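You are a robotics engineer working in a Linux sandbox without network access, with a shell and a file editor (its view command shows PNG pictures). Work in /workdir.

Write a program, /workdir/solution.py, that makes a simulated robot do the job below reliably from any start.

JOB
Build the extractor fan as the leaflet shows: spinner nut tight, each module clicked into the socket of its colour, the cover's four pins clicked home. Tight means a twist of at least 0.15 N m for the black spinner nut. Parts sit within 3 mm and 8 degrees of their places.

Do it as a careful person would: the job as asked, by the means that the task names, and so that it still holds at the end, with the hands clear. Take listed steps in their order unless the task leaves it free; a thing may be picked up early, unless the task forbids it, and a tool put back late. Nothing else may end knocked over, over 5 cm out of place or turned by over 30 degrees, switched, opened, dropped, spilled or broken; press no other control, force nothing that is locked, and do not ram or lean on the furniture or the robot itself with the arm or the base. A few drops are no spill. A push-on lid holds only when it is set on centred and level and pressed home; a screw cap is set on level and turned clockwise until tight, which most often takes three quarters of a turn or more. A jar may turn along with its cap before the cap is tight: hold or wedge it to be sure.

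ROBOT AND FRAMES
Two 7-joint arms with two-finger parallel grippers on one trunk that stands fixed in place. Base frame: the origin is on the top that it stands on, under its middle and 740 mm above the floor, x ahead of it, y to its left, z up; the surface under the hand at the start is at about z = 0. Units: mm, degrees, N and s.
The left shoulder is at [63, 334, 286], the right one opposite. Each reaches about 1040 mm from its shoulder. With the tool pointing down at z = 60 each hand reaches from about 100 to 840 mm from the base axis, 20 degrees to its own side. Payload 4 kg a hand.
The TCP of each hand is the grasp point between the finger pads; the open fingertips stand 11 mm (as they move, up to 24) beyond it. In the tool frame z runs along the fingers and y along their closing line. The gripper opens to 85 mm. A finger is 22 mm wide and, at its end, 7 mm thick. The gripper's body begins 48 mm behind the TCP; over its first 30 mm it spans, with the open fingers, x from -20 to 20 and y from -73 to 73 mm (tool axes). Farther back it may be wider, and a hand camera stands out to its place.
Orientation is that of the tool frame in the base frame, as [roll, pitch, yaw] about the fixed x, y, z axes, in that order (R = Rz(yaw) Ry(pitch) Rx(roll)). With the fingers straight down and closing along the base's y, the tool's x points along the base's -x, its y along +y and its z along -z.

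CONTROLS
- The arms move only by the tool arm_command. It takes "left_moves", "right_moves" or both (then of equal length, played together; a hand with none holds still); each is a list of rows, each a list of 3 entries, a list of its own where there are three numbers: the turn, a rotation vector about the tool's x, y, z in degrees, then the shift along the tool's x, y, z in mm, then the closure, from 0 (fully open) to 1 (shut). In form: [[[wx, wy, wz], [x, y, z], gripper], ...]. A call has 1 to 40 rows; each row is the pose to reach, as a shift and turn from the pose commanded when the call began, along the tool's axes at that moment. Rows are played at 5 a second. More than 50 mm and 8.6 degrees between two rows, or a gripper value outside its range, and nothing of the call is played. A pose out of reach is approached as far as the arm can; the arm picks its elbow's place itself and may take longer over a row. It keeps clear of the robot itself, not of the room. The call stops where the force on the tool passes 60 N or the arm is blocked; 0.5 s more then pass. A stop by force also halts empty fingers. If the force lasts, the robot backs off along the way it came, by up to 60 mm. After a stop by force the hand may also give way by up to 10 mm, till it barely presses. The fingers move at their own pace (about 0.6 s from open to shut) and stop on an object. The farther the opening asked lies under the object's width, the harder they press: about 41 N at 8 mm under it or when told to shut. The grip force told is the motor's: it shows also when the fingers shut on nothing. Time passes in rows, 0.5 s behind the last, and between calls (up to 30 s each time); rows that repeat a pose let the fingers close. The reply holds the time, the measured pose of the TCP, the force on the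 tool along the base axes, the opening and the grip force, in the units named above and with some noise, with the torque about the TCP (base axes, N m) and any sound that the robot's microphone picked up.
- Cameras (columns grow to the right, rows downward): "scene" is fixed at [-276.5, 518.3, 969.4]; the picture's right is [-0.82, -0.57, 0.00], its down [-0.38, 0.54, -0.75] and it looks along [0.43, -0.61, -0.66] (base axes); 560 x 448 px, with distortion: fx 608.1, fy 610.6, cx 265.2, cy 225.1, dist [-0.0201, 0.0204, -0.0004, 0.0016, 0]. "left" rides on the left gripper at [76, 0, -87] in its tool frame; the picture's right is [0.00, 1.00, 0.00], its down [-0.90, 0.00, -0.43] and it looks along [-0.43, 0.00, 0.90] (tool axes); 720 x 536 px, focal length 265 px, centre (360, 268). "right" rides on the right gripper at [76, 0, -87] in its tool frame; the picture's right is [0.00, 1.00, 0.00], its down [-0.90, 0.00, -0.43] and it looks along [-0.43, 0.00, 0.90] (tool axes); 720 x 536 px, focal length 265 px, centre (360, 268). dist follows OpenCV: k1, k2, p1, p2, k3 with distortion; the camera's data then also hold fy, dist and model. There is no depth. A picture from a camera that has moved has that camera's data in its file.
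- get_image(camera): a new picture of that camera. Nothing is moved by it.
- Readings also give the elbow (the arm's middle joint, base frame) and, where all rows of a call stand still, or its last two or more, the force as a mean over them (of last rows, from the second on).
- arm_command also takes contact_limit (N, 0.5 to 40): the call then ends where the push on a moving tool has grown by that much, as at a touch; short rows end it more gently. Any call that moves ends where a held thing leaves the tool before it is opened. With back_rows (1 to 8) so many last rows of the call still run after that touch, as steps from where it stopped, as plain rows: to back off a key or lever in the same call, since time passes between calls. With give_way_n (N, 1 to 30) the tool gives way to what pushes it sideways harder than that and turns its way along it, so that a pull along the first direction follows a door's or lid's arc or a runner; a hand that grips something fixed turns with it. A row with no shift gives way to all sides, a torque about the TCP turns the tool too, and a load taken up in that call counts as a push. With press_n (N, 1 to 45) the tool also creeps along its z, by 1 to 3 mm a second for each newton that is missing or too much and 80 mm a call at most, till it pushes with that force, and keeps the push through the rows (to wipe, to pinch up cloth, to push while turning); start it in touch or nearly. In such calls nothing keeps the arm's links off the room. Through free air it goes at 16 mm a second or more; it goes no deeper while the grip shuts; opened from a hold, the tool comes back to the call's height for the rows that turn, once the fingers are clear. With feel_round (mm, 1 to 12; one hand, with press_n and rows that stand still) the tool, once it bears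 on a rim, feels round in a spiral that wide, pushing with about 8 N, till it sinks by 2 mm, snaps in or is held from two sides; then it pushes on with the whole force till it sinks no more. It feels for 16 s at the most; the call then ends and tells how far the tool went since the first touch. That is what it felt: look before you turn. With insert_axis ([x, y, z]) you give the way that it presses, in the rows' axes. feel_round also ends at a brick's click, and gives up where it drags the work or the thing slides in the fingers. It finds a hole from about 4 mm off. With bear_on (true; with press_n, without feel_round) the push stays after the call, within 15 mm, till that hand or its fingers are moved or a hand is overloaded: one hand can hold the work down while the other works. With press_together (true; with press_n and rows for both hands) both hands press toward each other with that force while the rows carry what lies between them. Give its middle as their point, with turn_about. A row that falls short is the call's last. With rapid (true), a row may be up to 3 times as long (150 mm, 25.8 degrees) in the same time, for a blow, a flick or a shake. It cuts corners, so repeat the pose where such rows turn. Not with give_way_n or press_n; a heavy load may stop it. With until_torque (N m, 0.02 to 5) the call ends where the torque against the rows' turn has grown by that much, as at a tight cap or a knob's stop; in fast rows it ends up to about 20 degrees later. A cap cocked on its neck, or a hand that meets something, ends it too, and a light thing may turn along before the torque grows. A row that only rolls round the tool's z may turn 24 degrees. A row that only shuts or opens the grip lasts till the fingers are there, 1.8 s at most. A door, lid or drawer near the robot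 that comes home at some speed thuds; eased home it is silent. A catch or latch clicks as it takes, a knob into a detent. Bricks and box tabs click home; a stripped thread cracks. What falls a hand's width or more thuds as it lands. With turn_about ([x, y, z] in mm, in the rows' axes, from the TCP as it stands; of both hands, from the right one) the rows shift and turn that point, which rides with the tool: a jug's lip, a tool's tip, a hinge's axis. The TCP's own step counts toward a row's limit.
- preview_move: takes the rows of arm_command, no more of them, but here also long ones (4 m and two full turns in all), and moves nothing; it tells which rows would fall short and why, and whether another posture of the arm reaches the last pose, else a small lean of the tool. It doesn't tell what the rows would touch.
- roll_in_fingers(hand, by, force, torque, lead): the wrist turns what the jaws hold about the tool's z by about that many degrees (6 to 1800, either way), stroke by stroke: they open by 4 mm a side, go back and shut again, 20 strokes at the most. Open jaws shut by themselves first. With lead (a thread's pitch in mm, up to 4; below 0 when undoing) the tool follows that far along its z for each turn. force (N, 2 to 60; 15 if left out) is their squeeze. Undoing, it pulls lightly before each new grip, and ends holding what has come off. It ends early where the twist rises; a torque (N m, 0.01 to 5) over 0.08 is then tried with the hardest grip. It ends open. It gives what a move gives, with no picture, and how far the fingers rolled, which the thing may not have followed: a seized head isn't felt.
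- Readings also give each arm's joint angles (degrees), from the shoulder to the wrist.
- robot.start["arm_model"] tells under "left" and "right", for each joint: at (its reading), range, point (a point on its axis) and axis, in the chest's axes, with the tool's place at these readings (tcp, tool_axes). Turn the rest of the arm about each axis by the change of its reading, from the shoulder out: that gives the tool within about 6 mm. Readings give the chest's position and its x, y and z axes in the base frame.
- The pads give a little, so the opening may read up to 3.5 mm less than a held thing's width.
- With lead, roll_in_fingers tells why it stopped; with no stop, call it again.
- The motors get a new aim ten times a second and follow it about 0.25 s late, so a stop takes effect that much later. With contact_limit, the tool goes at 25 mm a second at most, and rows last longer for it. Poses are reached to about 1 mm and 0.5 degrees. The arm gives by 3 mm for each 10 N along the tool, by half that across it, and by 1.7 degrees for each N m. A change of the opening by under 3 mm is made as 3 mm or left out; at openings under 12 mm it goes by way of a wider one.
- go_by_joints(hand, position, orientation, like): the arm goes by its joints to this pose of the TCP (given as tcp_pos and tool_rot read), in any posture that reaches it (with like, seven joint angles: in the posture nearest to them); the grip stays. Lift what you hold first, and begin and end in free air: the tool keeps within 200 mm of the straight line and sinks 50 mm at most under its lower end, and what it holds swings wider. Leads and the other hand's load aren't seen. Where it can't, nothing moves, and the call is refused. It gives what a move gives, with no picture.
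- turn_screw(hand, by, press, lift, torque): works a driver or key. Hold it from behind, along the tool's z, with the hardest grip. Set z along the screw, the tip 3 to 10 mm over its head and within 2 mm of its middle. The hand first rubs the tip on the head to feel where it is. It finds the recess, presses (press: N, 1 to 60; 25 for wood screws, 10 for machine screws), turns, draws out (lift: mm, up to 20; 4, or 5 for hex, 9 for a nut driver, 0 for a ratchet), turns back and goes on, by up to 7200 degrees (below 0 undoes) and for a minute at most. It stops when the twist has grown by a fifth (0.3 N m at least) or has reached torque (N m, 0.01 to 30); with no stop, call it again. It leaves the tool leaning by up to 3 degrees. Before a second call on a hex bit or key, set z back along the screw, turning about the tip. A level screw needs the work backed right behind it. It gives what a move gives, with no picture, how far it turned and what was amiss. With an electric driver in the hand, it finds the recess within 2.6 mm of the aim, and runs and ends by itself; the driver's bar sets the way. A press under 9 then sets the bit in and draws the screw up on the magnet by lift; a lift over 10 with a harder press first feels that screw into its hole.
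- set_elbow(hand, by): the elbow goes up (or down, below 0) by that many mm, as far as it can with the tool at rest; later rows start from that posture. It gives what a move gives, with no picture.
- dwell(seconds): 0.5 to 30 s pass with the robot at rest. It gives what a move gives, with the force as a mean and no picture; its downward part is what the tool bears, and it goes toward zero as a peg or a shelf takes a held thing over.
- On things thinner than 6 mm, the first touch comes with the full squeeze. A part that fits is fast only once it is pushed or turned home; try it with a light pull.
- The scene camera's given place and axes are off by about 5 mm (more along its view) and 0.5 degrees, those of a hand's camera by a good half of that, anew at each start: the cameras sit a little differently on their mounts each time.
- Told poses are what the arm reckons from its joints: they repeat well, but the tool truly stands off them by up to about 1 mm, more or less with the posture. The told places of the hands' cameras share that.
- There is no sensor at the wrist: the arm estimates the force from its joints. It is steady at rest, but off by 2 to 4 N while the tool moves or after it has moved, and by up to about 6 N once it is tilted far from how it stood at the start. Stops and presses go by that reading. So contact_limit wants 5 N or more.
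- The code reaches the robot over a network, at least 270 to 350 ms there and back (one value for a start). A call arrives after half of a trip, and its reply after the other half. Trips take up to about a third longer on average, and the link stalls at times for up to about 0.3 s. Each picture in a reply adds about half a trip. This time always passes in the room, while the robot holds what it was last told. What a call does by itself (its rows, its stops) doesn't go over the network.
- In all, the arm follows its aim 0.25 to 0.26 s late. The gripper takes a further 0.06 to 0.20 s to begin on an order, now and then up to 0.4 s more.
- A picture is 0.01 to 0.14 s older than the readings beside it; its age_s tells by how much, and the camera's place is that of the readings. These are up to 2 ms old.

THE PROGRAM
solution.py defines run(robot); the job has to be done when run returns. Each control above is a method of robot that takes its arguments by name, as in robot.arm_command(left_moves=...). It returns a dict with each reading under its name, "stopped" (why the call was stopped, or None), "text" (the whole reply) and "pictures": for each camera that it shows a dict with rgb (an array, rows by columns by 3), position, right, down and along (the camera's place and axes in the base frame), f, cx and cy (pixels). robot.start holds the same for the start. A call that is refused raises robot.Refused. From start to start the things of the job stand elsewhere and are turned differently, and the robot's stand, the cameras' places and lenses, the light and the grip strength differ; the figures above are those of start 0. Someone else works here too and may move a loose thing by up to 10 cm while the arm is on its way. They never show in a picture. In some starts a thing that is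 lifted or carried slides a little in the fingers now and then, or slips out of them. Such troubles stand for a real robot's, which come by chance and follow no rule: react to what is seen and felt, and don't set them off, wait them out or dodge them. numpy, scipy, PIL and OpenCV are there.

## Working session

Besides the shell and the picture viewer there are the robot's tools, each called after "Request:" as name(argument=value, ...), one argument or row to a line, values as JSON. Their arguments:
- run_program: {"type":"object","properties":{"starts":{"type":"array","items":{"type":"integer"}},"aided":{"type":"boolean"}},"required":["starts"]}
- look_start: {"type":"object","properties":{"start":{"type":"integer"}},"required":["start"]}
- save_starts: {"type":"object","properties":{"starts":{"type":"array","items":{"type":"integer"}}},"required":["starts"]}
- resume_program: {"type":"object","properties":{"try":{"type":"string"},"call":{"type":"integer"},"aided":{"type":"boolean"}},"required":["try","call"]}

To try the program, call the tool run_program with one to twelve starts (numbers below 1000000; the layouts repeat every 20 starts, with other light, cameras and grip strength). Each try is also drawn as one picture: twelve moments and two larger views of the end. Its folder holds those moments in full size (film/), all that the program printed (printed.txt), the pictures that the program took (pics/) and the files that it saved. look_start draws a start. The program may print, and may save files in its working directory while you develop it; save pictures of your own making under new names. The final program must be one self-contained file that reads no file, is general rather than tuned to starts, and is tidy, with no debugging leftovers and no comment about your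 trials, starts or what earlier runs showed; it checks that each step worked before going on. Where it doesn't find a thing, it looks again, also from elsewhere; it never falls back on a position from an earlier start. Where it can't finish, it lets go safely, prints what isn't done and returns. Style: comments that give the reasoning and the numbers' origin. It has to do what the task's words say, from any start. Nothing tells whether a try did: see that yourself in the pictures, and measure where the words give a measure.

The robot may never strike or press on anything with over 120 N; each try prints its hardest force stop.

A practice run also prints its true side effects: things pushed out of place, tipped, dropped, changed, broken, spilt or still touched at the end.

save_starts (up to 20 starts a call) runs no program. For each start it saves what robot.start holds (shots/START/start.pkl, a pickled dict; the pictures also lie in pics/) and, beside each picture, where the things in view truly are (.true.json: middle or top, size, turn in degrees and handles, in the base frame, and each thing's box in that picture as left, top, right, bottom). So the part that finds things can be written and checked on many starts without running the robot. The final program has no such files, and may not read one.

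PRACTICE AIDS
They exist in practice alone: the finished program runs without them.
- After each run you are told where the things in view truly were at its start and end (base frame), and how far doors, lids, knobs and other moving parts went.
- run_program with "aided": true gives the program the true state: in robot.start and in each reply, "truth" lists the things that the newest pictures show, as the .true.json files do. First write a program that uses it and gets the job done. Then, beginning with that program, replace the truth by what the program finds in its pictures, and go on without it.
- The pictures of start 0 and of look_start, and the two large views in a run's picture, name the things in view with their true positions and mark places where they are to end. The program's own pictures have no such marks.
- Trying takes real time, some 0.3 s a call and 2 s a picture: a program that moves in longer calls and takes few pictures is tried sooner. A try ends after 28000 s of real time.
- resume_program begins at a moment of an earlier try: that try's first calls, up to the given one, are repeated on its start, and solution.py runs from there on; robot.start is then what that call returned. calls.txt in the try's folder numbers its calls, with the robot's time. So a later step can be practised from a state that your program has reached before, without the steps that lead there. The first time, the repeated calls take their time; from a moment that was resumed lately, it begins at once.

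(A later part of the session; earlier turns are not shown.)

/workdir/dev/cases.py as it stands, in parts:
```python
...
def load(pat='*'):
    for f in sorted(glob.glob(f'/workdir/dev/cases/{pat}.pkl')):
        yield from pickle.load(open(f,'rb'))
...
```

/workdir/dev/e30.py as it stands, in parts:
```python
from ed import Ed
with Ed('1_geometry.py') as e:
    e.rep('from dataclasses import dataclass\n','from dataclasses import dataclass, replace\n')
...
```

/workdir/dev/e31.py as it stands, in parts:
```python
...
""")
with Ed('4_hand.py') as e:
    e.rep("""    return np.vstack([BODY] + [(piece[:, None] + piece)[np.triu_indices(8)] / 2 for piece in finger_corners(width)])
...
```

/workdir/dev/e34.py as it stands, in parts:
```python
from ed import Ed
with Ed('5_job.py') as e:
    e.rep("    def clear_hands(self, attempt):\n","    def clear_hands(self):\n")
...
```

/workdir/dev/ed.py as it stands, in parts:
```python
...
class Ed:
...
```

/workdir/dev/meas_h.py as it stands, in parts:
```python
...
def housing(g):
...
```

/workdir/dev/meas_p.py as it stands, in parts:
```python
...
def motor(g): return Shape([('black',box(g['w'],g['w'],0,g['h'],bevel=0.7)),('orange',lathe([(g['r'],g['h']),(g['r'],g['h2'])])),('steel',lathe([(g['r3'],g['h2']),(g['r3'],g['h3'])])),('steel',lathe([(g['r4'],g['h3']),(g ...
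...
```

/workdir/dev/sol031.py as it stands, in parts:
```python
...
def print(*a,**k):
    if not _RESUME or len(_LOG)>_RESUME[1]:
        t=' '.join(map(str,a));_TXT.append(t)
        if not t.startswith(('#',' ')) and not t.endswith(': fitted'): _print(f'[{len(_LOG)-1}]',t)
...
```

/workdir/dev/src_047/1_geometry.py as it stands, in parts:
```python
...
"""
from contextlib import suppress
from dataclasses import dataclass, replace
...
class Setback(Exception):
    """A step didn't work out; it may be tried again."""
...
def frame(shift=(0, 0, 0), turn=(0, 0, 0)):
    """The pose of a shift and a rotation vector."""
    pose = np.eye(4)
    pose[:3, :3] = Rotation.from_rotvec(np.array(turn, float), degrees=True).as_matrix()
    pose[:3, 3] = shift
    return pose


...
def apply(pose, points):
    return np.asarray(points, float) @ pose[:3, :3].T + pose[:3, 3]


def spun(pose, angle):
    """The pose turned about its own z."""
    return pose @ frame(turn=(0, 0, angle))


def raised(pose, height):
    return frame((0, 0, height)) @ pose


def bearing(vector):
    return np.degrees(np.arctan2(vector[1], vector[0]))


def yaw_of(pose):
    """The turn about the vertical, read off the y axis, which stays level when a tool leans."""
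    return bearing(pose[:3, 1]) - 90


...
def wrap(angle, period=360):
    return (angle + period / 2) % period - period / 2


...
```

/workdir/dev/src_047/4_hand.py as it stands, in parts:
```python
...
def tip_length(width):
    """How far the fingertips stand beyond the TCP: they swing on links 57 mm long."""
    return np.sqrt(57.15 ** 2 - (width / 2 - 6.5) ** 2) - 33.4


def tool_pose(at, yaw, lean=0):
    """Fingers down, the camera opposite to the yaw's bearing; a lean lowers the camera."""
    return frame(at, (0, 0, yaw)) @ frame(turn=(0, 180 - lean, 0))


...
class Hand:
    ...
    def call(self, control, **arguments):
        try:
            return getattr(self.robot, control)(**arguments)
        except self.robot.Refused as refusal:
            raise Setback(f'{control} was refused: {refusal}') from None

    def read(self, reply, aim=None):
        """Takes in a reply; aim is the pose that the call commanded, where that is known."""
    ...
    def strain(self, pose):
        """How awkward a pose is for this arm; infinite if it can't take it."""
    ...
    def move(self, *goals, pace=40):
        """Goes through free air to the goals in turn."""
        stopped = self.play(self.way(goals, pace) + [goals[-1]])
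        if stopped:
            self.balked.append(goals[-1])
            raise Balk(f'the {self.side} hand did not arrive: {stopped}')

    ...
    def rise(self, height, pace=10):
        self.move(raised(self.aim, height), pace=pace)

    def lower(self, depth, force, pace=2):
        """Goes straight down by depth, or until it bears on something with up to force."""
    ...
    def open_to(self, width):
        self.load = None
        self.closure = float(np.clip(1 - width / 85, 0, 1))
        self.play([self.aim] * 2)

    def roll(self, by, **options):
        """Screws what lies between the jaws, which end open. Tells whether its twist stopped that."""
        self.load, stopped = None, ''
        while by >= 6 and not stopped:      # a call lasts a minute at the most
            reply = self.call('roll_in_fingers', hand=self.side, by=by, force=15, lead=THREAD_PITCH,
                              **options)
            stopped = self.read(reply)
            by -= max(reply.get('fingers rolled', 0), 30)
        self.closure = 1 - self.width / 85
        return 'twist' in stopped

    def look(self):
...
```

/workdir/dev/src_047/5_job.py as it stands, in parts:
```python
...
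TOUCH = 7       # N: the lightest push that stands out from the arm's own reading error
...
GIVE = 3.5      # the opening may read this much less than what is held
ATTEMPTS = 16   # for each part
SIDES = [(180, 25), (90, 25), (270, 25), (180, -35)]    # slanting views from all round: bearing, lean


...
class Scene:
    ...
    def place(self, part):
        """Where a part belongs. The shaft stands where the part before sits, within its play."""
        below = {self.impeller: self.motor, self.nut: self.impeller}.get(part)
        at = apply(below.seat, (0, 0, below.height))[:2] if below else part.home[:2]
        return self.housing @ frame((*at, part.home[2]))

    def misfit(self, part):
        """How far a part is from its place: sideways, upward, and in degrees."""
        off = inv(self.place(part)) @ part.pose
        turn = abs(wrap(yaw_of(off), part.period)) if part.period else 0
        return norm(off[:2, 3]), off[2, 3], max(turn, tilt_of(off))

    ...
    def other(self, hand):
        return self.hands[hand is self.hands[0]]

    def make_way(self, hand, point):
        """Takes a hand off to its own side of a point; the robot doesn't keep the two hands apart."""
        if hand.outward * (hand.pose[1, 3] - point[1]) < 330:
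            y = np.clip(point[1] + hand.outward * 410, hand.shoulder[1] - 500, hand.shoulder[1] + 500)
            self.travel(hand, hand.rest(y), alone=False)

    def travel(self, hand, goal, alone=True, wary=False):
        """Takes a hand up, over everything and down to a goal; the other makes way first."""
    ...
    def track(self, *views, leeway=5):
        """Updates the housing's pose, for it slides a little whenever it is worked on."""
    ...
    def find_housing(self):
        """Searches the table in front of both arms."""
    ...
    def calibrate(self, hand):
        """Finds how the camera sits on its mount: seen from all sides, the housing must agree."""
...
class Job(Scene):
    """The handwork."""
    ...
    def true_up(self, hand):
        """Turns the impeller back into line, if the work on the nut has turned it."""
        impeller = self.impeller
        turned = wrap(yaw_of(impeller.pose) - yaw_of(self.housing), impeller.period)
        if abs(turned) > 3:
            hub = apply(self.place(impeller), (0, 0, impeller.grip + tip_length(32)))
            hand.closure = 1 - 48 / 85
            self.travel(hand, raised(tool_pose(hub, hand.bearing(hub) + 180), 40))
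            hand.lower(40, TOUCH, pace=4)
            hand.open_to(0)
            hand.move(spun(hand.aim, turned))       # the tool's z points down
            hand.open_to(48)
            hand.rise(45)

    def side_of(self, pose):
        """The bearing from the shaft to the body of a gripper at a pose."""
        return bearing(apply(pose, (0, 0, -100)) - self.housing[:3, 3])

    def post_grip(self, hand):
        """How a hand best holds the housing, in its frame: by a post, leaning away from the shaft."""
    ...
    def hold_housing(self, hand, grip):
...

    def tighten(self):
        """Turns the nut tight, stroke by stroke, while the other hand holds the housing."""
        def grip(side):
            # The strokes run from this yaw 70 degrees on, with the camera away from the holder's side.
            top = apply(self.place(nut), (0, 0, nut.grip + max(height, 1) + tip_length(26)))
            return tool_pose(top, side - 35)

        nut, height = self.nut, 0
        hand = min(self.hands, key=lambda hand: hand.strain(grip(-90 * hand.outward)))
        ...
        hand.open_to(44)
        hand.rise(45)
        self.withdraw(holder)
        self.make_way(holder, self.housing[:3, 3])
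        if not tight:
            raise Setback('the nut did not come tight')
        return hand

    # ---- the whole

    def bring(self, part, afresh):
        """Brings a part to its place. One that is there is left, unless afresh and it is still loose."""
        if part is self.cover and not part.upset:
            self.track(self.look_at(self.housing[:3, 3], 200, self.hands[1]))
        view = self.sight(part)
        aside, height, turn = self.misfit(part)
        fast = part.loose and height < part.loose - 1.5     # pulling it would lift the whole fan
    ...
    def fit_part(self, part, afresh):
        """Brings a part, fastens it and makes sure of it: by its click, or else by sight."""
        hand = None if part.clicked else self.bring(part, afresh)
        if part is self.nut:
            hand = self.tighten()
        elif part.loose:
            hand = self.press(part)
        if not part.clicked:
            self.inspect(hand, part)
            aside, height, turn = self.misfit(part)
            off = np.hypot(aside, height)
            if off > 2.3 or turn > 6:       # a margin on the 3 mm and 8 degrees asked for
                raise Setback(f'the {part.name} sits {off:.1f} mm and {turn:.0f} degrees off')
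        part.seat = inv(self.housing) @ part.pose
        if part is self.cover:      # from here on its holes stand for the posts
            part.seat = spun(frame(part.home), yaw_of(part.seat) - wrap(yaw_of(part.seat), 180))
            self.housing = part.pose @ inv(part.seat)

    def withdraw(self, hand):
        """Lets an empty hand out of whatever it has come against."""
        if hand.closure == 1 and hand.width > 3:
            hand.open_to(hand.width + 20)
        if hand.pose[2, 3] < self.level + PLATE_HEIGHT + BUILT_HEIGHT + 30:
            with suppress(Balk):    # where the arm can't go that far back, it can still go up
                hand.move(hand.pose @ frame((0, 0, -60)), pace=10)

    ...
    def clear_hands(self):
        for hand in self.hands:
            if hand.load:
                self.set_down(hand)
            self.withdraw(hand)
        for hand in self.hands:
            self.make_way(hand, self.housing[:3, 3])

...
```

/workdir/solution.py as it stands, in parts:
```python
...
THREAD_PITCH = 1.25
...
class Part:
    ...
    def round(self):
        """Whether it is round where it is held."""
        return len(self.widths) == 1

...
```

```bash
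cd /workdir; cat runs/050_start318/printed.txt | cut -c1-330
```

```text
left [ 266.6 -209.9   96.4] 44.3 14.0
   [('motor', -93.0, 46.0), ('impel', -92.0, 58.0), ('k spi', -61.0, 78.0), ('housi', -91.0, 49.0)]
arm_c left [266.6, -209.9, 96.7] 56.3 w 44.3 Mz -0.01  
roll_ left [265.9, -209.5, 96.9] -13.5 w 38.3 Mz -0.09  70.0
   [('motor', -93.0, 46.0), ('impel', -92.0, 58.0), ('k spi', -130.0, 78.0), ('housi', -92.0, 49.0)]
arm_c left [267.3, -209.6, 96.2] 56.1 w 38.3 Mz -0.02  
roll_ left [266.3, -210.5, 96.2] -14.0 w 38.3 Mz 0.0  70.0
   [('motor', -93.0, 46.0), ('impel', -93.0, 58.0), ('k spi', 161.0, 78.0), ('housi', -92.0, 49.0)]
arm_c left [266.6, -209.6, 95.4] 56.7 w 38.3 Mz 0.03  
roll_ left [266.4, -209.2, 95.8] -13.6 w 38.3 Mz 0.0  70.0
   [('motor', -92.0, 46.0), ('impel', -92.0, 58.0), ('k spi', 91.0, 78.0), ('housi', -92.0, 49.0)]
arm_c left [266.9, -209.9, 94.9] 56.5 w 38.3 Mz 0.02  
roll_ left [265.9, -209.5, 95.7] -13.3 w 38.1 Mz -0.01  70.0
   [('motor', -92.0, 46.0), ('impel', -92.0, 58.0), ('k spi', 22.0, 77.0), ('housi', -92.0, 49.0)]
arm_c left [266.5, -210.1, 95.7] 56.1 w 38.1 Mz -0.03  
roll_ left [266.2, -209.3, 94.5] -14.2 w 38.3 Mz -0.07  70.0
   [('motor', -92.0, 46.0), ('impel', -92.0, 58.0), ('k spi', -48.0, 77.0), ('housi', -92.0, 49.0)]
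arm_c left [266.3, -209.9, 96.3] 56.6 w 38.3 Mz -0.09  
roll_ left [264.8, -209.8, 95.7] -13.2 w 38.3 Mz 0.05  70.0
   [('motor', -94.0, 46.0), ('impel', -94.0, 58.0), ('k spi', -117.0, 77.0), ('housi', -92.0, 49.0)]
arm_c left [266.7, -209.6, 95.5] 56.2 w 38.3 Mz 0.01  
roll_ left [266.6, -209.3, 95.6] 48.4 w 38.9 Mz 0.0 the twist at the wrist rose to 2.0
   [('motor', -91.0, 46.0), ('impel', -91.0, 58.0), ('k spi', -119.0, 77.0), ('housi', -93.0, 49.0)]
arm_c left [265.8, -209.4, 95.6] 56.1 w 38.9 Mz -0.09  
roll_ left [266.1, -209.6, 95.6] 46.0 w 38.9 Mz 0.05 the twist at the wrist rose to 2.0
   [('motor', -91.0, 46.0), ('impel', -92.0, 57.0), ('k spi', -119.0, 77.0), ('housi', -93.0, 49.0)]
undo
arm_c left [267.2, -209.7, 95.3] -13.8 w 38.9 Mz -0.06  
roll_ left [265.8, -210.5, 95.5] 56.3 w 38.3 Mz 0.02  -70.0
0.17, -0.17, 0.0]
right_grip_width: 14.0
right_finger_force: 42.6
right_joint angles: [-21.3, 32.4, 16.1, 141.4, -51.1, 49.0, -0.3]
right_elbow: [270.2, -418.0, 639.9]
chest position: [-0.1, -0.1, 285.9]
chest axes: [[1.0, 0.0, 0.0], [0.0, 1.0, 0.0], [0.0, 0.0, 1.0]]
fingers rolled: -70.0
strokes: 2
arm_c left [266.0, -210.2, 96.5] 56.3 w 44.3 Mz 0.0  
   [('motor', -90.0, 46.0), ('impel', -91.0, 58.0), ('k spi', -51.0, 77.0), ('housi', -90.0, 49.0)]
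arm_c left [266.6, -209.8, 95.6] -13.6 w 44.3 Mz -0.02  
roll_ left [265.9, -210.2, 96.2] 56.4 w 38.3 Mz -0.05  -70.0
0.16, 0.22, -0.1]
right_grip_width: 14.0
right_finger_force: 43.2
right_joint angles: [-21.2, 32.5, 16.1, 141.3, -51.1, 49.1, -0.3]
right_elbow: [270.2, -418.0, 639.9]
chest position: [-0.1, -0.1, 285.9]
chest axes: [[1.0, 0.0, 0.0], [0.0, 1.0, 0.0], [0.0, 0.0, 1.0]]
fingers rolled: -70.0
strokes: 2
arm_c left [265.9, -210.2, 96.1] 56.4 w 44.3 Mz -0.05  
   [('motor', -91.0, 46.0), ('impel', -92.0, 58.0), ('k spi', 19.0, 77.0), ('housi', -91.0, 49.0)]
again
arm_c left [266.1, -210.0, 96.0] 56.4 w 44.3 Mz -0.03  
roll_ left [266.5, -209.8, 95.7] -13.8 w 38.3 Mz -0.02  70.0
   [('motor', -92.0, 46.0), ('impel', -93.0, 58.0), ('k spi', -51.0, 77.0), ('housi', -91.0, 49.0)]
arm_c left [266.0, -209.2, 96.6] 56.6 w 38.3 Mz -0.12  
roll_ left [265.9, -210.4, 96.5] -13.4 w 38.3 Mz -0.11  70.0
   [('motor', -94.0, 46.0), ('impel', -96.0, 57.0), ('k spi', -118.0, 77.0), ('housi', -92.0, 49.0)]
arm_c left [267.4, -209.2, 95.9] 56.1 w 38.3 Mz -0.11  
roll_ left [267.1, -209.1, 96.0] 48.6 w 38.9 Mz -0.04 the twist at the wrist rose to 2.0
   [('motor', -92.0, 46.0), ('impel', -93.0, 57.0), ('k spi', -119.0, 77.0), ('housi', -93.0, 49.0)]
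arm_c left [266.4, -209.8, 94.9] 56.3 w 38.9 Mz -0.03  
roll_ left [266.9, -209.9, 96.0] 47.2 w 38.9 Mz 0.05 the twist at the wrist rose to 2.0
   [('motor', -91.0, 46.0), ('impel', -93.0, 57.0), ('k spi', -119.0, 77.0), ('housi', -93.0, 49.0)]
```

```bash
cd /workdir; grep -n "import" src/1_geometry.py; cd dev; python - <<'E'
from ed import Ed
with Ed('1_geometry.py') as e:
    e.rep("from contextlib import suppress","from contextlib import contextmanager, suppress")
with Ed('4_hand.py') as e:
    e.rep('''    def roll(self, by, **options):
        """Screws what lies between the jaws, which end open. Tells whether its twist stopped that."""
        self.load, stopped = None, ''
        while by >= 6 and not stopped:      # a call lasts a minute at the most
            reply = self.call('roll_in_fingers', hand=self.side, by=by, force=15, lead=THREAD_PITCH,
                              **options)
            stopped = self.read(reply)
            by -= max(reply.get('fingers rolled', 0), 30)
''','''    def roll(self, by, force=15, **options):
        """Screws what lies between the jaws, which end open. Tells whether its twist stopped that."""
        self.load, stopped, way = None, '', 1 if by > 0 else -1
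        while way * by >= 6 and not stopped:    # a call lasts a minute at the most
            reply = self.call('roll_in_fingers', hand=self.side, by=by, force=force,
                              lead=way * THREAD_PITCH, **options)
            stopped = self.read(reply)
            by -= way * max(way * reply.get('fingers rolled', 0), 30)
''')
s=open('../src/5_job.py').read()
a=s.index("    def tighten(self):"); b=s.index("    # ---- the whole")
s=s[:a]+'''    def nut_grip(self, yaw, height):
        """The tool's pose on the nut while that stands so high over its place."""
        top = apply(self.place(self.nut), (0, 0, self.nut.grip + max(height, 1) + tip_length(26)))
        return tool_pose(top, yaw)

    @contextmanager
    def over_nut(self, hand, height, turned=0):
        """Sets a hand over the nut and has the other hold the housing meanwhile. Gives the hand's yaw."""
        holder = self.other(hand)
        hold = self.post_grip(holder)
        # All through a stroke from here, the camera is away from the holder's side.
        yaw = self.side_of(self.housing @ hold) - STROKE / 2 - turned
        hand.closure = 1 - 44 / 85
        self.travel(hand, raised(self.nut_grip(yaw, height), 70))
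        self.hold_housing(holder, hold)
        self.track(hand.look())
        hand.move(raised(self.nut_grip(yaw, height), 20), pace=10)
        yield yaw
        self.nut.pose = self.place(self.nut)
        hand.open_to(44)
        hand.rise(45)
        self.withdraw(holder)
        self.make_way(holder, self.housing[:3, 3])

    def tighten(self, hand):
        height, tight = self.misfit(self.nut)[1], 0
        with self.over_nut(hand, height) as yaw:
            for _ in range(int((height + 3) / THREAD_PITCH * 360 / STROKE)):
                hand.move(self.nut_grip(yaw, height), pace=6)
                # 0.4 N m leaves a margin over the 0.15 asked for; a second stop shows that it holds.
                tight = tight + 1 if hand.roll(STROKE, torque=0.4) else 0
                height -= THREAD_PITCH * STROKE / 360
                if tight == 2:
                    break
        if not tight:
            raise Setback('the nut did not come tight')

    def slacken(self, hand):
        with self.over_nut(hand, 0, turned=STROKE) as yaw:
            hand.move(self.nut_grip(yaw, 0), pace=6)
            hand.roll(-STROKE, force=40, torque=1)

    def fasten_nut(self):
        """Tightens the nut with the impeller in line, for it clamps the impeller as that then stands."""
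        def out_of_line():
            self.impeller.pose = self.housing @ self.impeller.seat
            self.inspect(hand, self.nut, self.impeller)
            return self.misfit(self.impeller)[2]

        hand = min(self.hands, key=lambda hand: hand.strain(self.nut_grip(-90 * hand.outward - STROKE / 2, 0)))
        for attempt in range(3):
            if attempt:
                self.slacken(hand)
            if out_of_line() > 3:
                self.true_up(hand)
            self.tighten(hand)
            turn = out_of_line()
            if turn < 5.5:      # the motor's play in its seat may add 2.5 degrees
                return
        print(f'The impeller stays {turn:.0f} degrees out of line.')

'''+s[b:]
open('../src/5_job.py','w').write(s)
with Ed('5_job.py') as e:
    e.rep('''        """Turns the impeller back into line, if the work on the nut has turned it."""
        impeller = self.impeller
        turned = wrap(yaw_of(impeller.pose) - yaw_of(self.housing), impeller.period)
        if abs(turned) > 3:
            hub = apply(self.place(impeller), (0, 0, impeller.grip + tip_length(32)))
            hand.closure = 1 - 48 / 85
            self.travel(hand, raised(tool_pose(hub, hand.bearing(hub) + 180), 40))
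            hand.lower(40, TOUCH, pace=4)
            hand.open_to(0)
            hand.move(spun(hand.aim, turned))       # the tool's z points down
            hand.open_to(48)
            hand.rise(45)
''','''        """Turns the impeller back into line by its hub."""
        impeller = self.impeller
        turned = wrap(yaw_of(impeller.pose) - yaw_of(self.housing), impeller.period)
        hub = apply(self.place(impeller), (0, 0, impeller.grip + tip_length(32)))
        hand.closure = 1 - 48 / 85
        self.travel(hand, raised(tool_pose(hub, hand.bearing(hub) + 180), 40))
        hand.lower(40, TOUCH, pace=4)
        hand.open_to(0)
        hand.move(spun(hand.aim, turned))       # the tool's z points down
        hand.open_to(48)
        hand.rise(45)
''')
    e.rep("            hand = self.tighten()\n","            self.fasten_nut()\n")
    e.rep('''        if not part.clicked:
            self.inspect(hand, part)
''','''        if not part.clicked:
            if part is not self.nut:    # that has just been measured
                self.inspect(hand, part)
''')
    e.rep("ATTEMPTS = 16   # for each part\n","ATTEMPTS = 16   # for each part\nSTROKE = 70     # degrees that a hand turns the nut at a time while the other stands beside it\n")
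E
cd ..; dev/build.sh clean; awk 'length>110{print FILENAME": "FNR}' solution.py
cat >> solution.py <<'E'


def run(robot):
    import pickle
    old=pickle.load(open('/workdir/runs/046_start109/x_log.pkl','rb'))[0][2]
    def tr(rep): return [(t['name'][4:9],t.get('yaw'),t['centre'][2]) for t in rep.get('truth') or [] if any(w in t['name'] for w in('impeller','nut','housing','motor'))]
    class R:
        start={**old,**robot.start,'arm_model':robot.start.get('arm_model') or old['arm_model']};Refused=robot.Refused
        def __getattr__(s,k):
            def f(**kw):
                rep=getattr(robot,k)(**kw)
                if k=='get_image': print('  ',tr(rep))
                elif k[:4]=='roll':
                    a=kw.get('hand')
                    print(k[:5],a,kw['by'],rep[a+'_tcp_pos'],round(rep[a+'_tool_rot'][2],1),(rep['stopped'] or '')[:30],rep.get('fingers rolled',''))
                return rep
            return f
    j=Job(R())
    for h in j.hands: h.closure=1-h.width/85
    j.find_housing()
    for h in j.hands[::-1]: j.calibrate(h)
    j.motor.seat=frame(j.motor.home);j.impeller.seat=spun(frame(j.impeller.home),2.5)
    j.board=np.array([(170,-530),(460,-530),(460,110),(170,110.)])
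    j.nut.pose=j.place(j.nut)
    insp=j.inspect
    def inspect(*a):
        insp(*a);print('misfit',np.round(j.misfit(j.impeller),1),np.round(j.misfit(j.nut),1))
    j.inspect=inspect
    # the first true_up is left out: the nut is already tight here, as it would be after the first round
    tu=j.true_up;n=[0]
    def true_up(h):
        n[0]+=1
        if n[0]>1: print('true_up');tu(h)
    j.true_up=true_up
    j.fasten_nut()
    j.clear_hands()
E
```

```text
7:from contextlib import suppress
8:from dataclasses import dataclass, replace
9:from itertools import product
11:import cv2
12:import numpy as np
13:from numpy.linalg import inv, norm
14:from scipy.spatial import ConvexHull
15:from scipy.spatial.transform import Rotation
1550 solution.py
solution.py: 1438
```

Request:
resume_program(
  try="047_start318",
  call=141,
  aided=true,
)

```text
start 318: the program ran to its end; ended at 751 s after 98 calls; force stops 0; side effects: none; picture: runs/051_start318/film.png
truly, at the start (base frame, mm): fan motor middle [415.0, -10.0, 42.0], turned -90.0 degrees; fan impeller middle [227.0, 60.0, 21.0], turned -90.0 degrees; louvred fan cover middle [331.0, -420.0, 38.0], turned -90.0 degrees; black spinner nut middle [415.0, -90.0, 17.0], turned -90.0 degrees; blue timer module middle [195.0, -28.0, 22.0], turned -90.0 degrees; green humidity module middle [195.0, -84.0, 22.0], turned -90.0 degrees; orange terminal module middle [245.0, -28.0, 22.0], turned -90.0 degrees; red fuse module middle [245.0, -84.0, 22.0], turned -90.0 degrees; grey push pin middle [201.0, -355.0, 25.0], turned -90.0 degrees; grey push pin middle [201.0, -400.0, 25.0], turned -90.0 degrees; grey push pin middle [201.0, -445.0, 25.0], turned -90.0 degrees; grey push pin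 middle [201.0, -490.0, 25.0], turned -90.0 degrees; extractor fan leaflet middle [598.0, -167.0, 133.0], turned -88.0 degrees; fan housing middle [265.0, -210.0, 49.0], turned -90.0 degrees; yellow t-shirt middle [406.0, -655.0, 39.0], its own corners (two of the hem, then the upper outer ends) [[403.0, -736.0, 6.0], [383.0, -661.0, 5.0], [503.0, -636.0, 5.0], [334.0, -718.0, 7.0]], the middle of its top edge [456.0, -562.0, 6.0], 17% lying open; brown work board middle [315.0, -210.0, 25.0], turned -90.0 degrees
truly, at the end (base frame, mm): fan motor middle [267.0, -209.0, 46.0], turned -92.0 degrees; fan impeller middle [266.0, -209.0, 57.0], turned -94.0 degrees; louvred fan cover middle [332.0, -420.0, 38.0], turned -90.0 degrees; black spinner nut middle [267.0, -209.0, 77.0], turned -120.0 degrees; blue timer module middle [196.0, -28.0, 22.0], turned -90.0 degrees; green humidity module middle [196.0, -84.0, 22.0], turned -90.0 degrees; orange terminal module middle [246.0, -28.0, 22.0], turned -90.0 degrees; red fuse module middle [246.0, -84.0, 22.0], turned -90.0 degrees; grey push pin middle [202.0, -355.0, 25.0], turned -90.0 degrees; grey push pin middle [202.0, -400.0, 25.0], turned -90.0 degrees; grey push pin middle [202.0, -445.0, 25.0], turned -90.0 degrees; grey push pin middle [202.0, -490.0, 25.0], turned -90.0 degrees; yellow t-shirt middle [406.0, -655.0, 39.0], its own corners (two of the hem, then the upper outer ends) [[403.0, -736.0, 6.0], [383.0, -661.0, 5.0], [503.0, -636.0, 5.0], [334.0, -718.0, 7.0]], the middle of its top edge [456.0, -562.0, 6.0], 17% lying open; folded green t-shirt middle [456.0, 265.0, 40.0], turned -89.0 degrees; shallow washing basket middle [416.0, -664.0, 43.0], turned -89.0 degrees; folded blue t-shirt middle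 [454.0, 257.0, 19.0], turned -91.0 degrees
.0, 49.0)]
   [('motor', -92.0, 46.0), ('impel', -101.0, 57.0), ('k spi', -120.0, 77.0), ('housi', -92.0, 49.0)]
   [('motor', -92.0, 46.0), ('impel', -101.0, 57.0), ('k spi', -120.0, 77.0), ('housi', -92.0, 49.0)]
   [('motor', -92.0, 46.0), ('impel', -101.0, 57.0), ('k spi', -120.0, 77.0), ('housi', -92.0, 49.0)]
   [('motor', -92.0, 46.0), ('impel', -101.0, 57.0), ('k spi', -120.0, 77.0), ('housi', -92.0, 49.0)]
   [('motor', -92.0, 46.0), ('impel', -101.0, 57.0), ('k spi', -120.0, 77.0), ('housi', -92.0, 49.0)]
   [('motor', -92.0, 46.0), ('impel', -101.0, 57.0), ('k spi', -120.0, 77.0), ('housi', -92.0, 49.0)]
   [('motor', -92.0, 46.0), ('impel', -101.0, 57.0), ('k spi', -120.0, 77.0), ('housi', -92.0, 49.0)]
misfit [ 0.4 -0.1  8.7] [ 0.3 -0.3  1.4]
   [('motor', -92.0, 46.0), ('impel', -101.0, 57.0), ('k spi', -120.0, 77.0), ('housi', -92.0, 49.0)]
   [('motor', -91.0, 46.0), ('impel', -100.0, 57.0), ('k spi', -120.0, 77.0), ('housi', -92.0, 49.0)]
roll_ left 70 [266.3, -208.6, 95.6] 46.7 the twist at the wrist rose to 2.0
roll_ left 70 [266.6, -208.5, 95.8] 46.7 the twist at the wrist rose to 2.0
   [('motor', -91.0, 46.0), ('impel', -101.0, 57.0), ('k spi', -121.0, 77.0), ('housi', -93.0, 49.0)]
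   [('motor', -91.0, 46.0), ('impel', -101.0, 57.0), ('k spi', -121.0, 77.0), ('housi', -93.0, 49.0)]
misfit [0.6 0.1 8. ] [0.3 0.2 0.6]
   [('motor', -91.0, 46.0), ('impel', -101.0, 57.0), ('k spi', -121.0, 77.0), ('housi', -93.0, 49.0)]
   [('motor', -91.0, 46.0), ('impel', -101.0, 57.0), ('k spi', -121.0, 77.0), ('housi', -93.0, 49.0)]
roll_ left -70 [265.0, -210.1, 96.1] 57.2  -70.0
   [('motor', -90.0, 46.0), ('impel', -99.0, 58.0), ('k spi', -53.0, 77.0), ('housi', -91.0, 49.0)]
   [('motor', -90.0, 46.0), ('impel', -99.0, 58.0), ('k spi', -53.0, 77.0), ('housi', -91.0, 49.0)]
misfit [0.4 0.1 7.5] [0.2 0.3 0.4]
true_up
   [('motor', -90.0, 46.0), ('impel', -91.0, 58.0), ('k spi', -53.0, 77.0), ('housi', -91.0, 49.0)]
   [('motor', -89.0, 46.0), ('impel', -91.0, 58.0), ('k spi', -52.0, 77.0), ('housi', -91.0, 49.0)]
roll_ left 70 [266.2, -208.3, 95.3] -13.4  70.0
roll_ left 70 [266.1, -208.5, 96.2] 49.1 the twist at the wrist rose to 2.0
roll_ left 70 [265.9, -209.3, 95.4] 46.7 the twist at the wrist rose to 2.0
   [('motor', -92.0, 46.0), ('impel', -94.0, 57.0), ('k spi', -120.0, 77.0), ('housi', -92.0, 49.0)]
   [('motor', -92.0, 46.0), ('impel', -94.0, 57.0), ('k spi', -120.0, 77.0), ('housi', -92.0, 49.0)]
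misfit [ 1.1 -0.3  2.6] [ 0.6 -0.2  0.5]
```

```bash
cd /workdir; cat runs/051_start318/printed.txt | cut -c1-200
```

```text
   [('motor', -92.0, 46.0), ('impel', -101.0, 57.0), ('k spi', -120.0, 77.0), ('housi', -92.0, 49.0)]
   [('motor', -92.0, 46.0), ('impel', -101.0, 57.0), ('k spi', -120.0, 77.0), ('housi', -92.0, 49.0)]
   [('motor', -92.0, 46.0), ('impel', -101.0, 57.0), ('k spi', -120.0, 77.0), ('housi', -92.0, 49.0)]
   [('motor', -92.0, 46.0), ('impel', -101.0, 57.0), ('k spi', -120.0, 77.0), ('housi', -92.0, 49.0)]
   [('motor', -92.0, 46.0), ('impel', -101.0, 57.0), ('k spi', -120.0, 77.0), ('housi', -92.0, 49.0)]
   [('motor', -92.0, 46.0), ('impel', -101.0, 57.0), ('k spi', -120.0, 77.0), ('housi', -92.0, 49.0)]
   [('motor', -92.0, 46.0), ('impel', -101.0, 57.0), ('k spi', -120.0, 77.0), ('housi', -92.0, 49.0)]
   [('motor', -92.0, 46.0), ('impel', -101.0, 57.0), ('k spi', -120.0, 77.0), ('housi', -92.0, 49.0)]
   [('motor', -92.0, 46.0), ('impel', -101.0, 57.0), ('k spi', -120.0, 77.0), ('housi', -92.0, 49.0)]
misfit [ 0.4 -0.1  8.7] [ 0.3 -0.3  1.4]
   [('motor', -92.0, 46.0), ('impel', -101.0, 57.0), ('k spi', -120.0, 77.0), ('housi', -92.0, 49.0)]
   [('motor', -91.0, 46.0), ('impel', -100.0, 57.0), ('k spi', -120.0, 77.0), ('housi', -92.0, 49.0)]
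roll_ left 70 [266.3, -208.6, 95.6] 46.7 the twist at the wrist rose to 2.0
roll_ left 70 [266.6, -208.5, 95.8] 46.7 the twist at the wrist rose to 2.0
   [('motor', -91.0, 46.0), ('impel', -101.0, 57.0), ('k spi', -121.0, 77.0), ('housi', -93.0, 49.0)]
   [('motor', -91.0, 46.0), ('impel', -101.0, 57.0), ('k spi', -121.0, 77.0), ('housi', -93.0, 49.0)]
misfit [0.6 0.1 8. ] [0.3 0.2 0.6]
   [('motor', -91.0, 46.0), ('impel', -101.0, 57.0), ('k spi', -121.0, 77.0), ('housi', -93.0, 49.0)]
   [('motor', -91.0, 46.0), ('impel', -101.0, 57.0), ('k spi', -121.0, 77.0), ('housi', -93.0, 49.0)]
roll_ left -70 [265.0, -210.1, 96.1] 57.2  -70.0
   [('motor', -90.0, 46.0), ('impel', -99.0, 58.0), ('k spi', -53.0, 77.0), ('housi', -91.0, 49.0)]
   [('motor', -90.0, 46.0), ('impel', -99.0, 58.0), ('k spi', -53.0, 77.0), ('housi', -91.0, 49.0)]
misfit [0.4 0.1 7.5] [0.2 0.3 0.4]
true_up
   [('motor', -90.0, 46.0), ('impel', -91.0, 58.0), ('k spi', -53.0, 77.0), ('housi', -91.0, 49.0)]
   [('motor', -89.0, 46.0), ('impel', -91.0, 58.0), ('k spi', -52.0, 77.0), ('housi', -91.0, 49.0)]
roll_ left 70 [266.2, -208.3, 95.3] -13.4  70.0
roll_ left 70 [266.1, -208.5, 96.2] 49.1 the twist at the wrist rose to 2.0
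roll_ left 70 [265.9, -209.3, 95.4] 46.7 the twist at the wrist rose to 2.0
   [('motor', -92.0, 46.0), ('impel', -94.0, 57.0), ('k spi', -120.0, 77.0), ('housi', -92.0, 49.0)]
   [('motor', -92.0, 46.0), ('impel', -94.0, 57.0), ('k spi', -120.0, 77.0), ('housi', -92.0, 49.0)]
misfit [ 1.1 -0.3  2.6] [ 0.6 -0.2  0.5]
```

```bash
cd /workdir/dev; python - <<'E'
from ed import Ed
with Ed('5_job.py') as e:
    e.rep('''        hand = min(self.hands, key=lambda hand: hand.strain(self.nut_grip(-90 * hand.outward - STROKE / 2, 0)))
''','''        hand = min(self.hands, key=lambda one: one.strain(self.nut_grip(-90 * one.outward - STROKE / 2, 0)))
''')
    e.rep('''    def tighten(self, hand):
''','''    def tighten(self, hand):
        """Turns the nut, stroke by stroke, until it is tight."""
''')
    e.rep('''    def slacken(self, hand):
''','''    def slacken(self, hand):
        """Undoes the nut by one stroke; that takes a firm grip and more twist than it was tightened with."""
''')
E
cd ..; dev/build.sh clean; awk 'length>110{print FILENAME": "FNR}' solution.py; python -m pyflakes solution.py 2>&1 | head; diff dev/final_047.py solution.py | head -190; cp solution.py dev/final_052.py; rm -rf dev/src_052; cp -r src dev/src_052
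```

```text
1552 solution.py
python3.13: No module named pyflakes
7c7
< from contextlib import suppress
---
> from contextlib import contextmanager, suppress
797c797
<     def roll(self, by, **options):
---
>     def roll(self, by, force=15, **options):
799,802c799,802
<         self.load, stopped = None, ''
<         while by >= 6 and not stopped:      # a call lasts a minute at the most
<             reply = self.call('roll_in_fingers', hand=self.side, by=by, force=15, lead=THREAD_PITCH,
<                               **options)
---
>         self.load, stopped, way = None, '', 1 if by > 0 else -1
>         while way * by >= 6 and not stopped:    # a call lasts a minute at the most
>             reply = self.call('roll_in_fingers', hand=self.side, by=by, force=force,
>                               lead=way * THREAD_PITCH, **options)
804c804
<             by -= max(reply.get('fingers rolled', 0), 30)
---
>             by -= way * max(way * reply.get('fingers rolled', 0), 30)
828a829
> STROKE = 70     # degrees that a hand turns the nut at a time while the other stands beside it
1349c1350
<         """Turns the impeller back into line, if the work on the nut has turned it."""
---
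>         """Turns the impeller back into line by its hub."""
1352,1360c1353,1360
<         if abs(turned) > 3:
<             hub = apply(self.place(impeller), (0, 0, impeller.grip + tip_length(32)))
<             hand.closure = 1 - 48 / 85
<             self.travel(hand, raised(tool_pose(hub, hand.bearing(hub) + 180), 40))
<             hand.lower(40, TOUCH, pace=4)
<             hand.open_to(0)
<             hand.move(spun(hand.aim, turned))       # the tool's z points down
<             hand.open_to(48)
<             hand.rise(45)
---
>         hub = apply(self.place(impeller), (0, 0, impeller.grip + tip_length(32)))
>         hand.closure = 1 - 48 / 85
>         self.travel(hand, raised(tool_pose(hub, hand.bearing(hub) + 180), 40))
>         hand.lower(40, TOUCH, pace=4)
>         hand.open_to(0)
>         hand.move(spun(hand.aim, turned))       # the tool's z points down
>         hand.open_to(48)
>         hand.rise(45)
1389,1397c1389,1396
<     def tighten(self):
<         """Turns the nut tight, stroke by stroke, while the other hand holds the housing."""
<         def grip(side):
<             # The strokes run from this yaw 70 degrees on, with the camera away from the holder's side.
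<             top = apply(self.place(nut), (0, 0, nut.grip + max(height, 1) + tip_length(26)))
<             return tool_pose(top, side - 35)
< 
<         nut, height = self.nut, 0
<         hand = min(self.hands, key=lambda hand: hand.strain(grip(-90 * hand.outward)))
---
>     def nut_grip(self, yaw, height):
>         """The tool's pose on the nut while that stands so high over its place."""
>         top = apply(self.place(self.nut), (0, 0, self.nut.grip + max(height, 1) + tip_length(26)))
>         return tool_pose(top, yaw)
> 
>     @contextmanager
>     def over_nut(self, hand, height, turned=0):
>         """Sets a hand over the nut and has the other hold the housing meanwhile. Gives the hand's yaw."""
1399,1402d1397
<         self.impeller.pose = self.housing @ self.impeller.seat
<         self.inspect(hand, nut, self.impeller)
<         height = self.misfit(nut)[1]
<         self.true_up(hand)
1404c1399,1400
<         side = self.side_of(self.housing @ hold)
---
>         # All through a stroke from here, the camera is away from the holder's side.
>         yaw = self.side_of(self.housing @ hold) - STROKE / 2 - turned
1406c1402
<         self.travel(hand, raised(grip(side), 70))
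---
>         self.travel(hand, raised(self.nut_grip(yaw, height), 70))
1409,1418c1405,1407
<         hand.move(raised(grip(side), 20), pace=10)
<         tight = 0
<         for _ in range(int((height + 3) / THREAD_PITCH * 360 / 70)):
<             hand.move(grip(side), pace=6)
<             # 0.4 N m leaves a margin over the 0.15 asked for; a second stop shows that it holds.
<             tight = tight + 1 if hand.roll(70, torque=0.4) else 0
<             height -= THREAD_PITCH * 70 / 360
<             if tight == 2:
<                 break
<         nut.pose = self.place(nut)
---
>         hand.move(raised(self.nut_grip(yaw, height), 20), pace=10)
>         yield yaw
>         self.nut.pose = self.place(self.nut)
1422a1412,1423
> 
>     def tighten(self, hand):
>         """Turns the nut, stroke by stroke, until it is tight."""
>         height, tight = self.misfit(self.nut)[1], 0
>         with self.over_nut(hand, height) as yaw:
>             for _ in range(int((height + 3) / THREAD_PITCH * 360 / STROKE)):
>                 hand.move(self.nut_grip(yaw, height), pace=6)
>                 # 0.4 N m leaves a margin over the 0.15 asked for; a second stop shows that it holds.
>                 tight = tight + 1 if hand.roll(STROKE, torque=0.4) else 0
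>                 height -= THREAD_PITCH * STROKE / 360
>                 if tight == 2:
>                     break
1425c1426,1450
<         return hand
---
> 
>     def slacken(self, hand):
>         """Undoes the nut by one stroke; that takes a firm grip and more twist than it was tightened with."""
>         with self.over_nut(hand, 0, turned=STROKE) as yaw:
>             hand.move(self.nut_grip(yaw, 0), pace=6)
>             hand.roll(-STROKE, force=40, torque=1)
> 
>     def fasten_nut(self):
>         """Tightens the nut with the impeller in line, for it clamps the impeller as that then stands."""
>         def out_of_line():
>             self.impeller.pose = self.housing @ self.impeller.seat
>             self.inspect(hand, self.nut, self.impeller)
>             return self.misfit(self.impeller)[2]
> 
>         hand = min(self.hands, key=lambda one: one.strain(self.nut_grip(-90 * one.outward - STROKE / 2, 0)))
>         for attempt in range(3):
>             if attempt:
>                 self.slacken(hand)
>             if out_of_line() > 3:
>                 self.true_up(hand)
>             self.tighten(hand)
>             turn = out_of_line()
>             if turn < 5.5:      # the motor's play in its seat may add 2.5 degrees
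>                 return
>         print(f'The impeller stays {turn:.0f} degrees out of line.')
1455c1480
<             hand = self.tighten()
---
>             self.fasten_nut()
1459c1484,1485
<             self.inspect(hand, part)
---
>             if part is not self.nut:    # that has just been measured
>                 self.inspect(hand, part)
```

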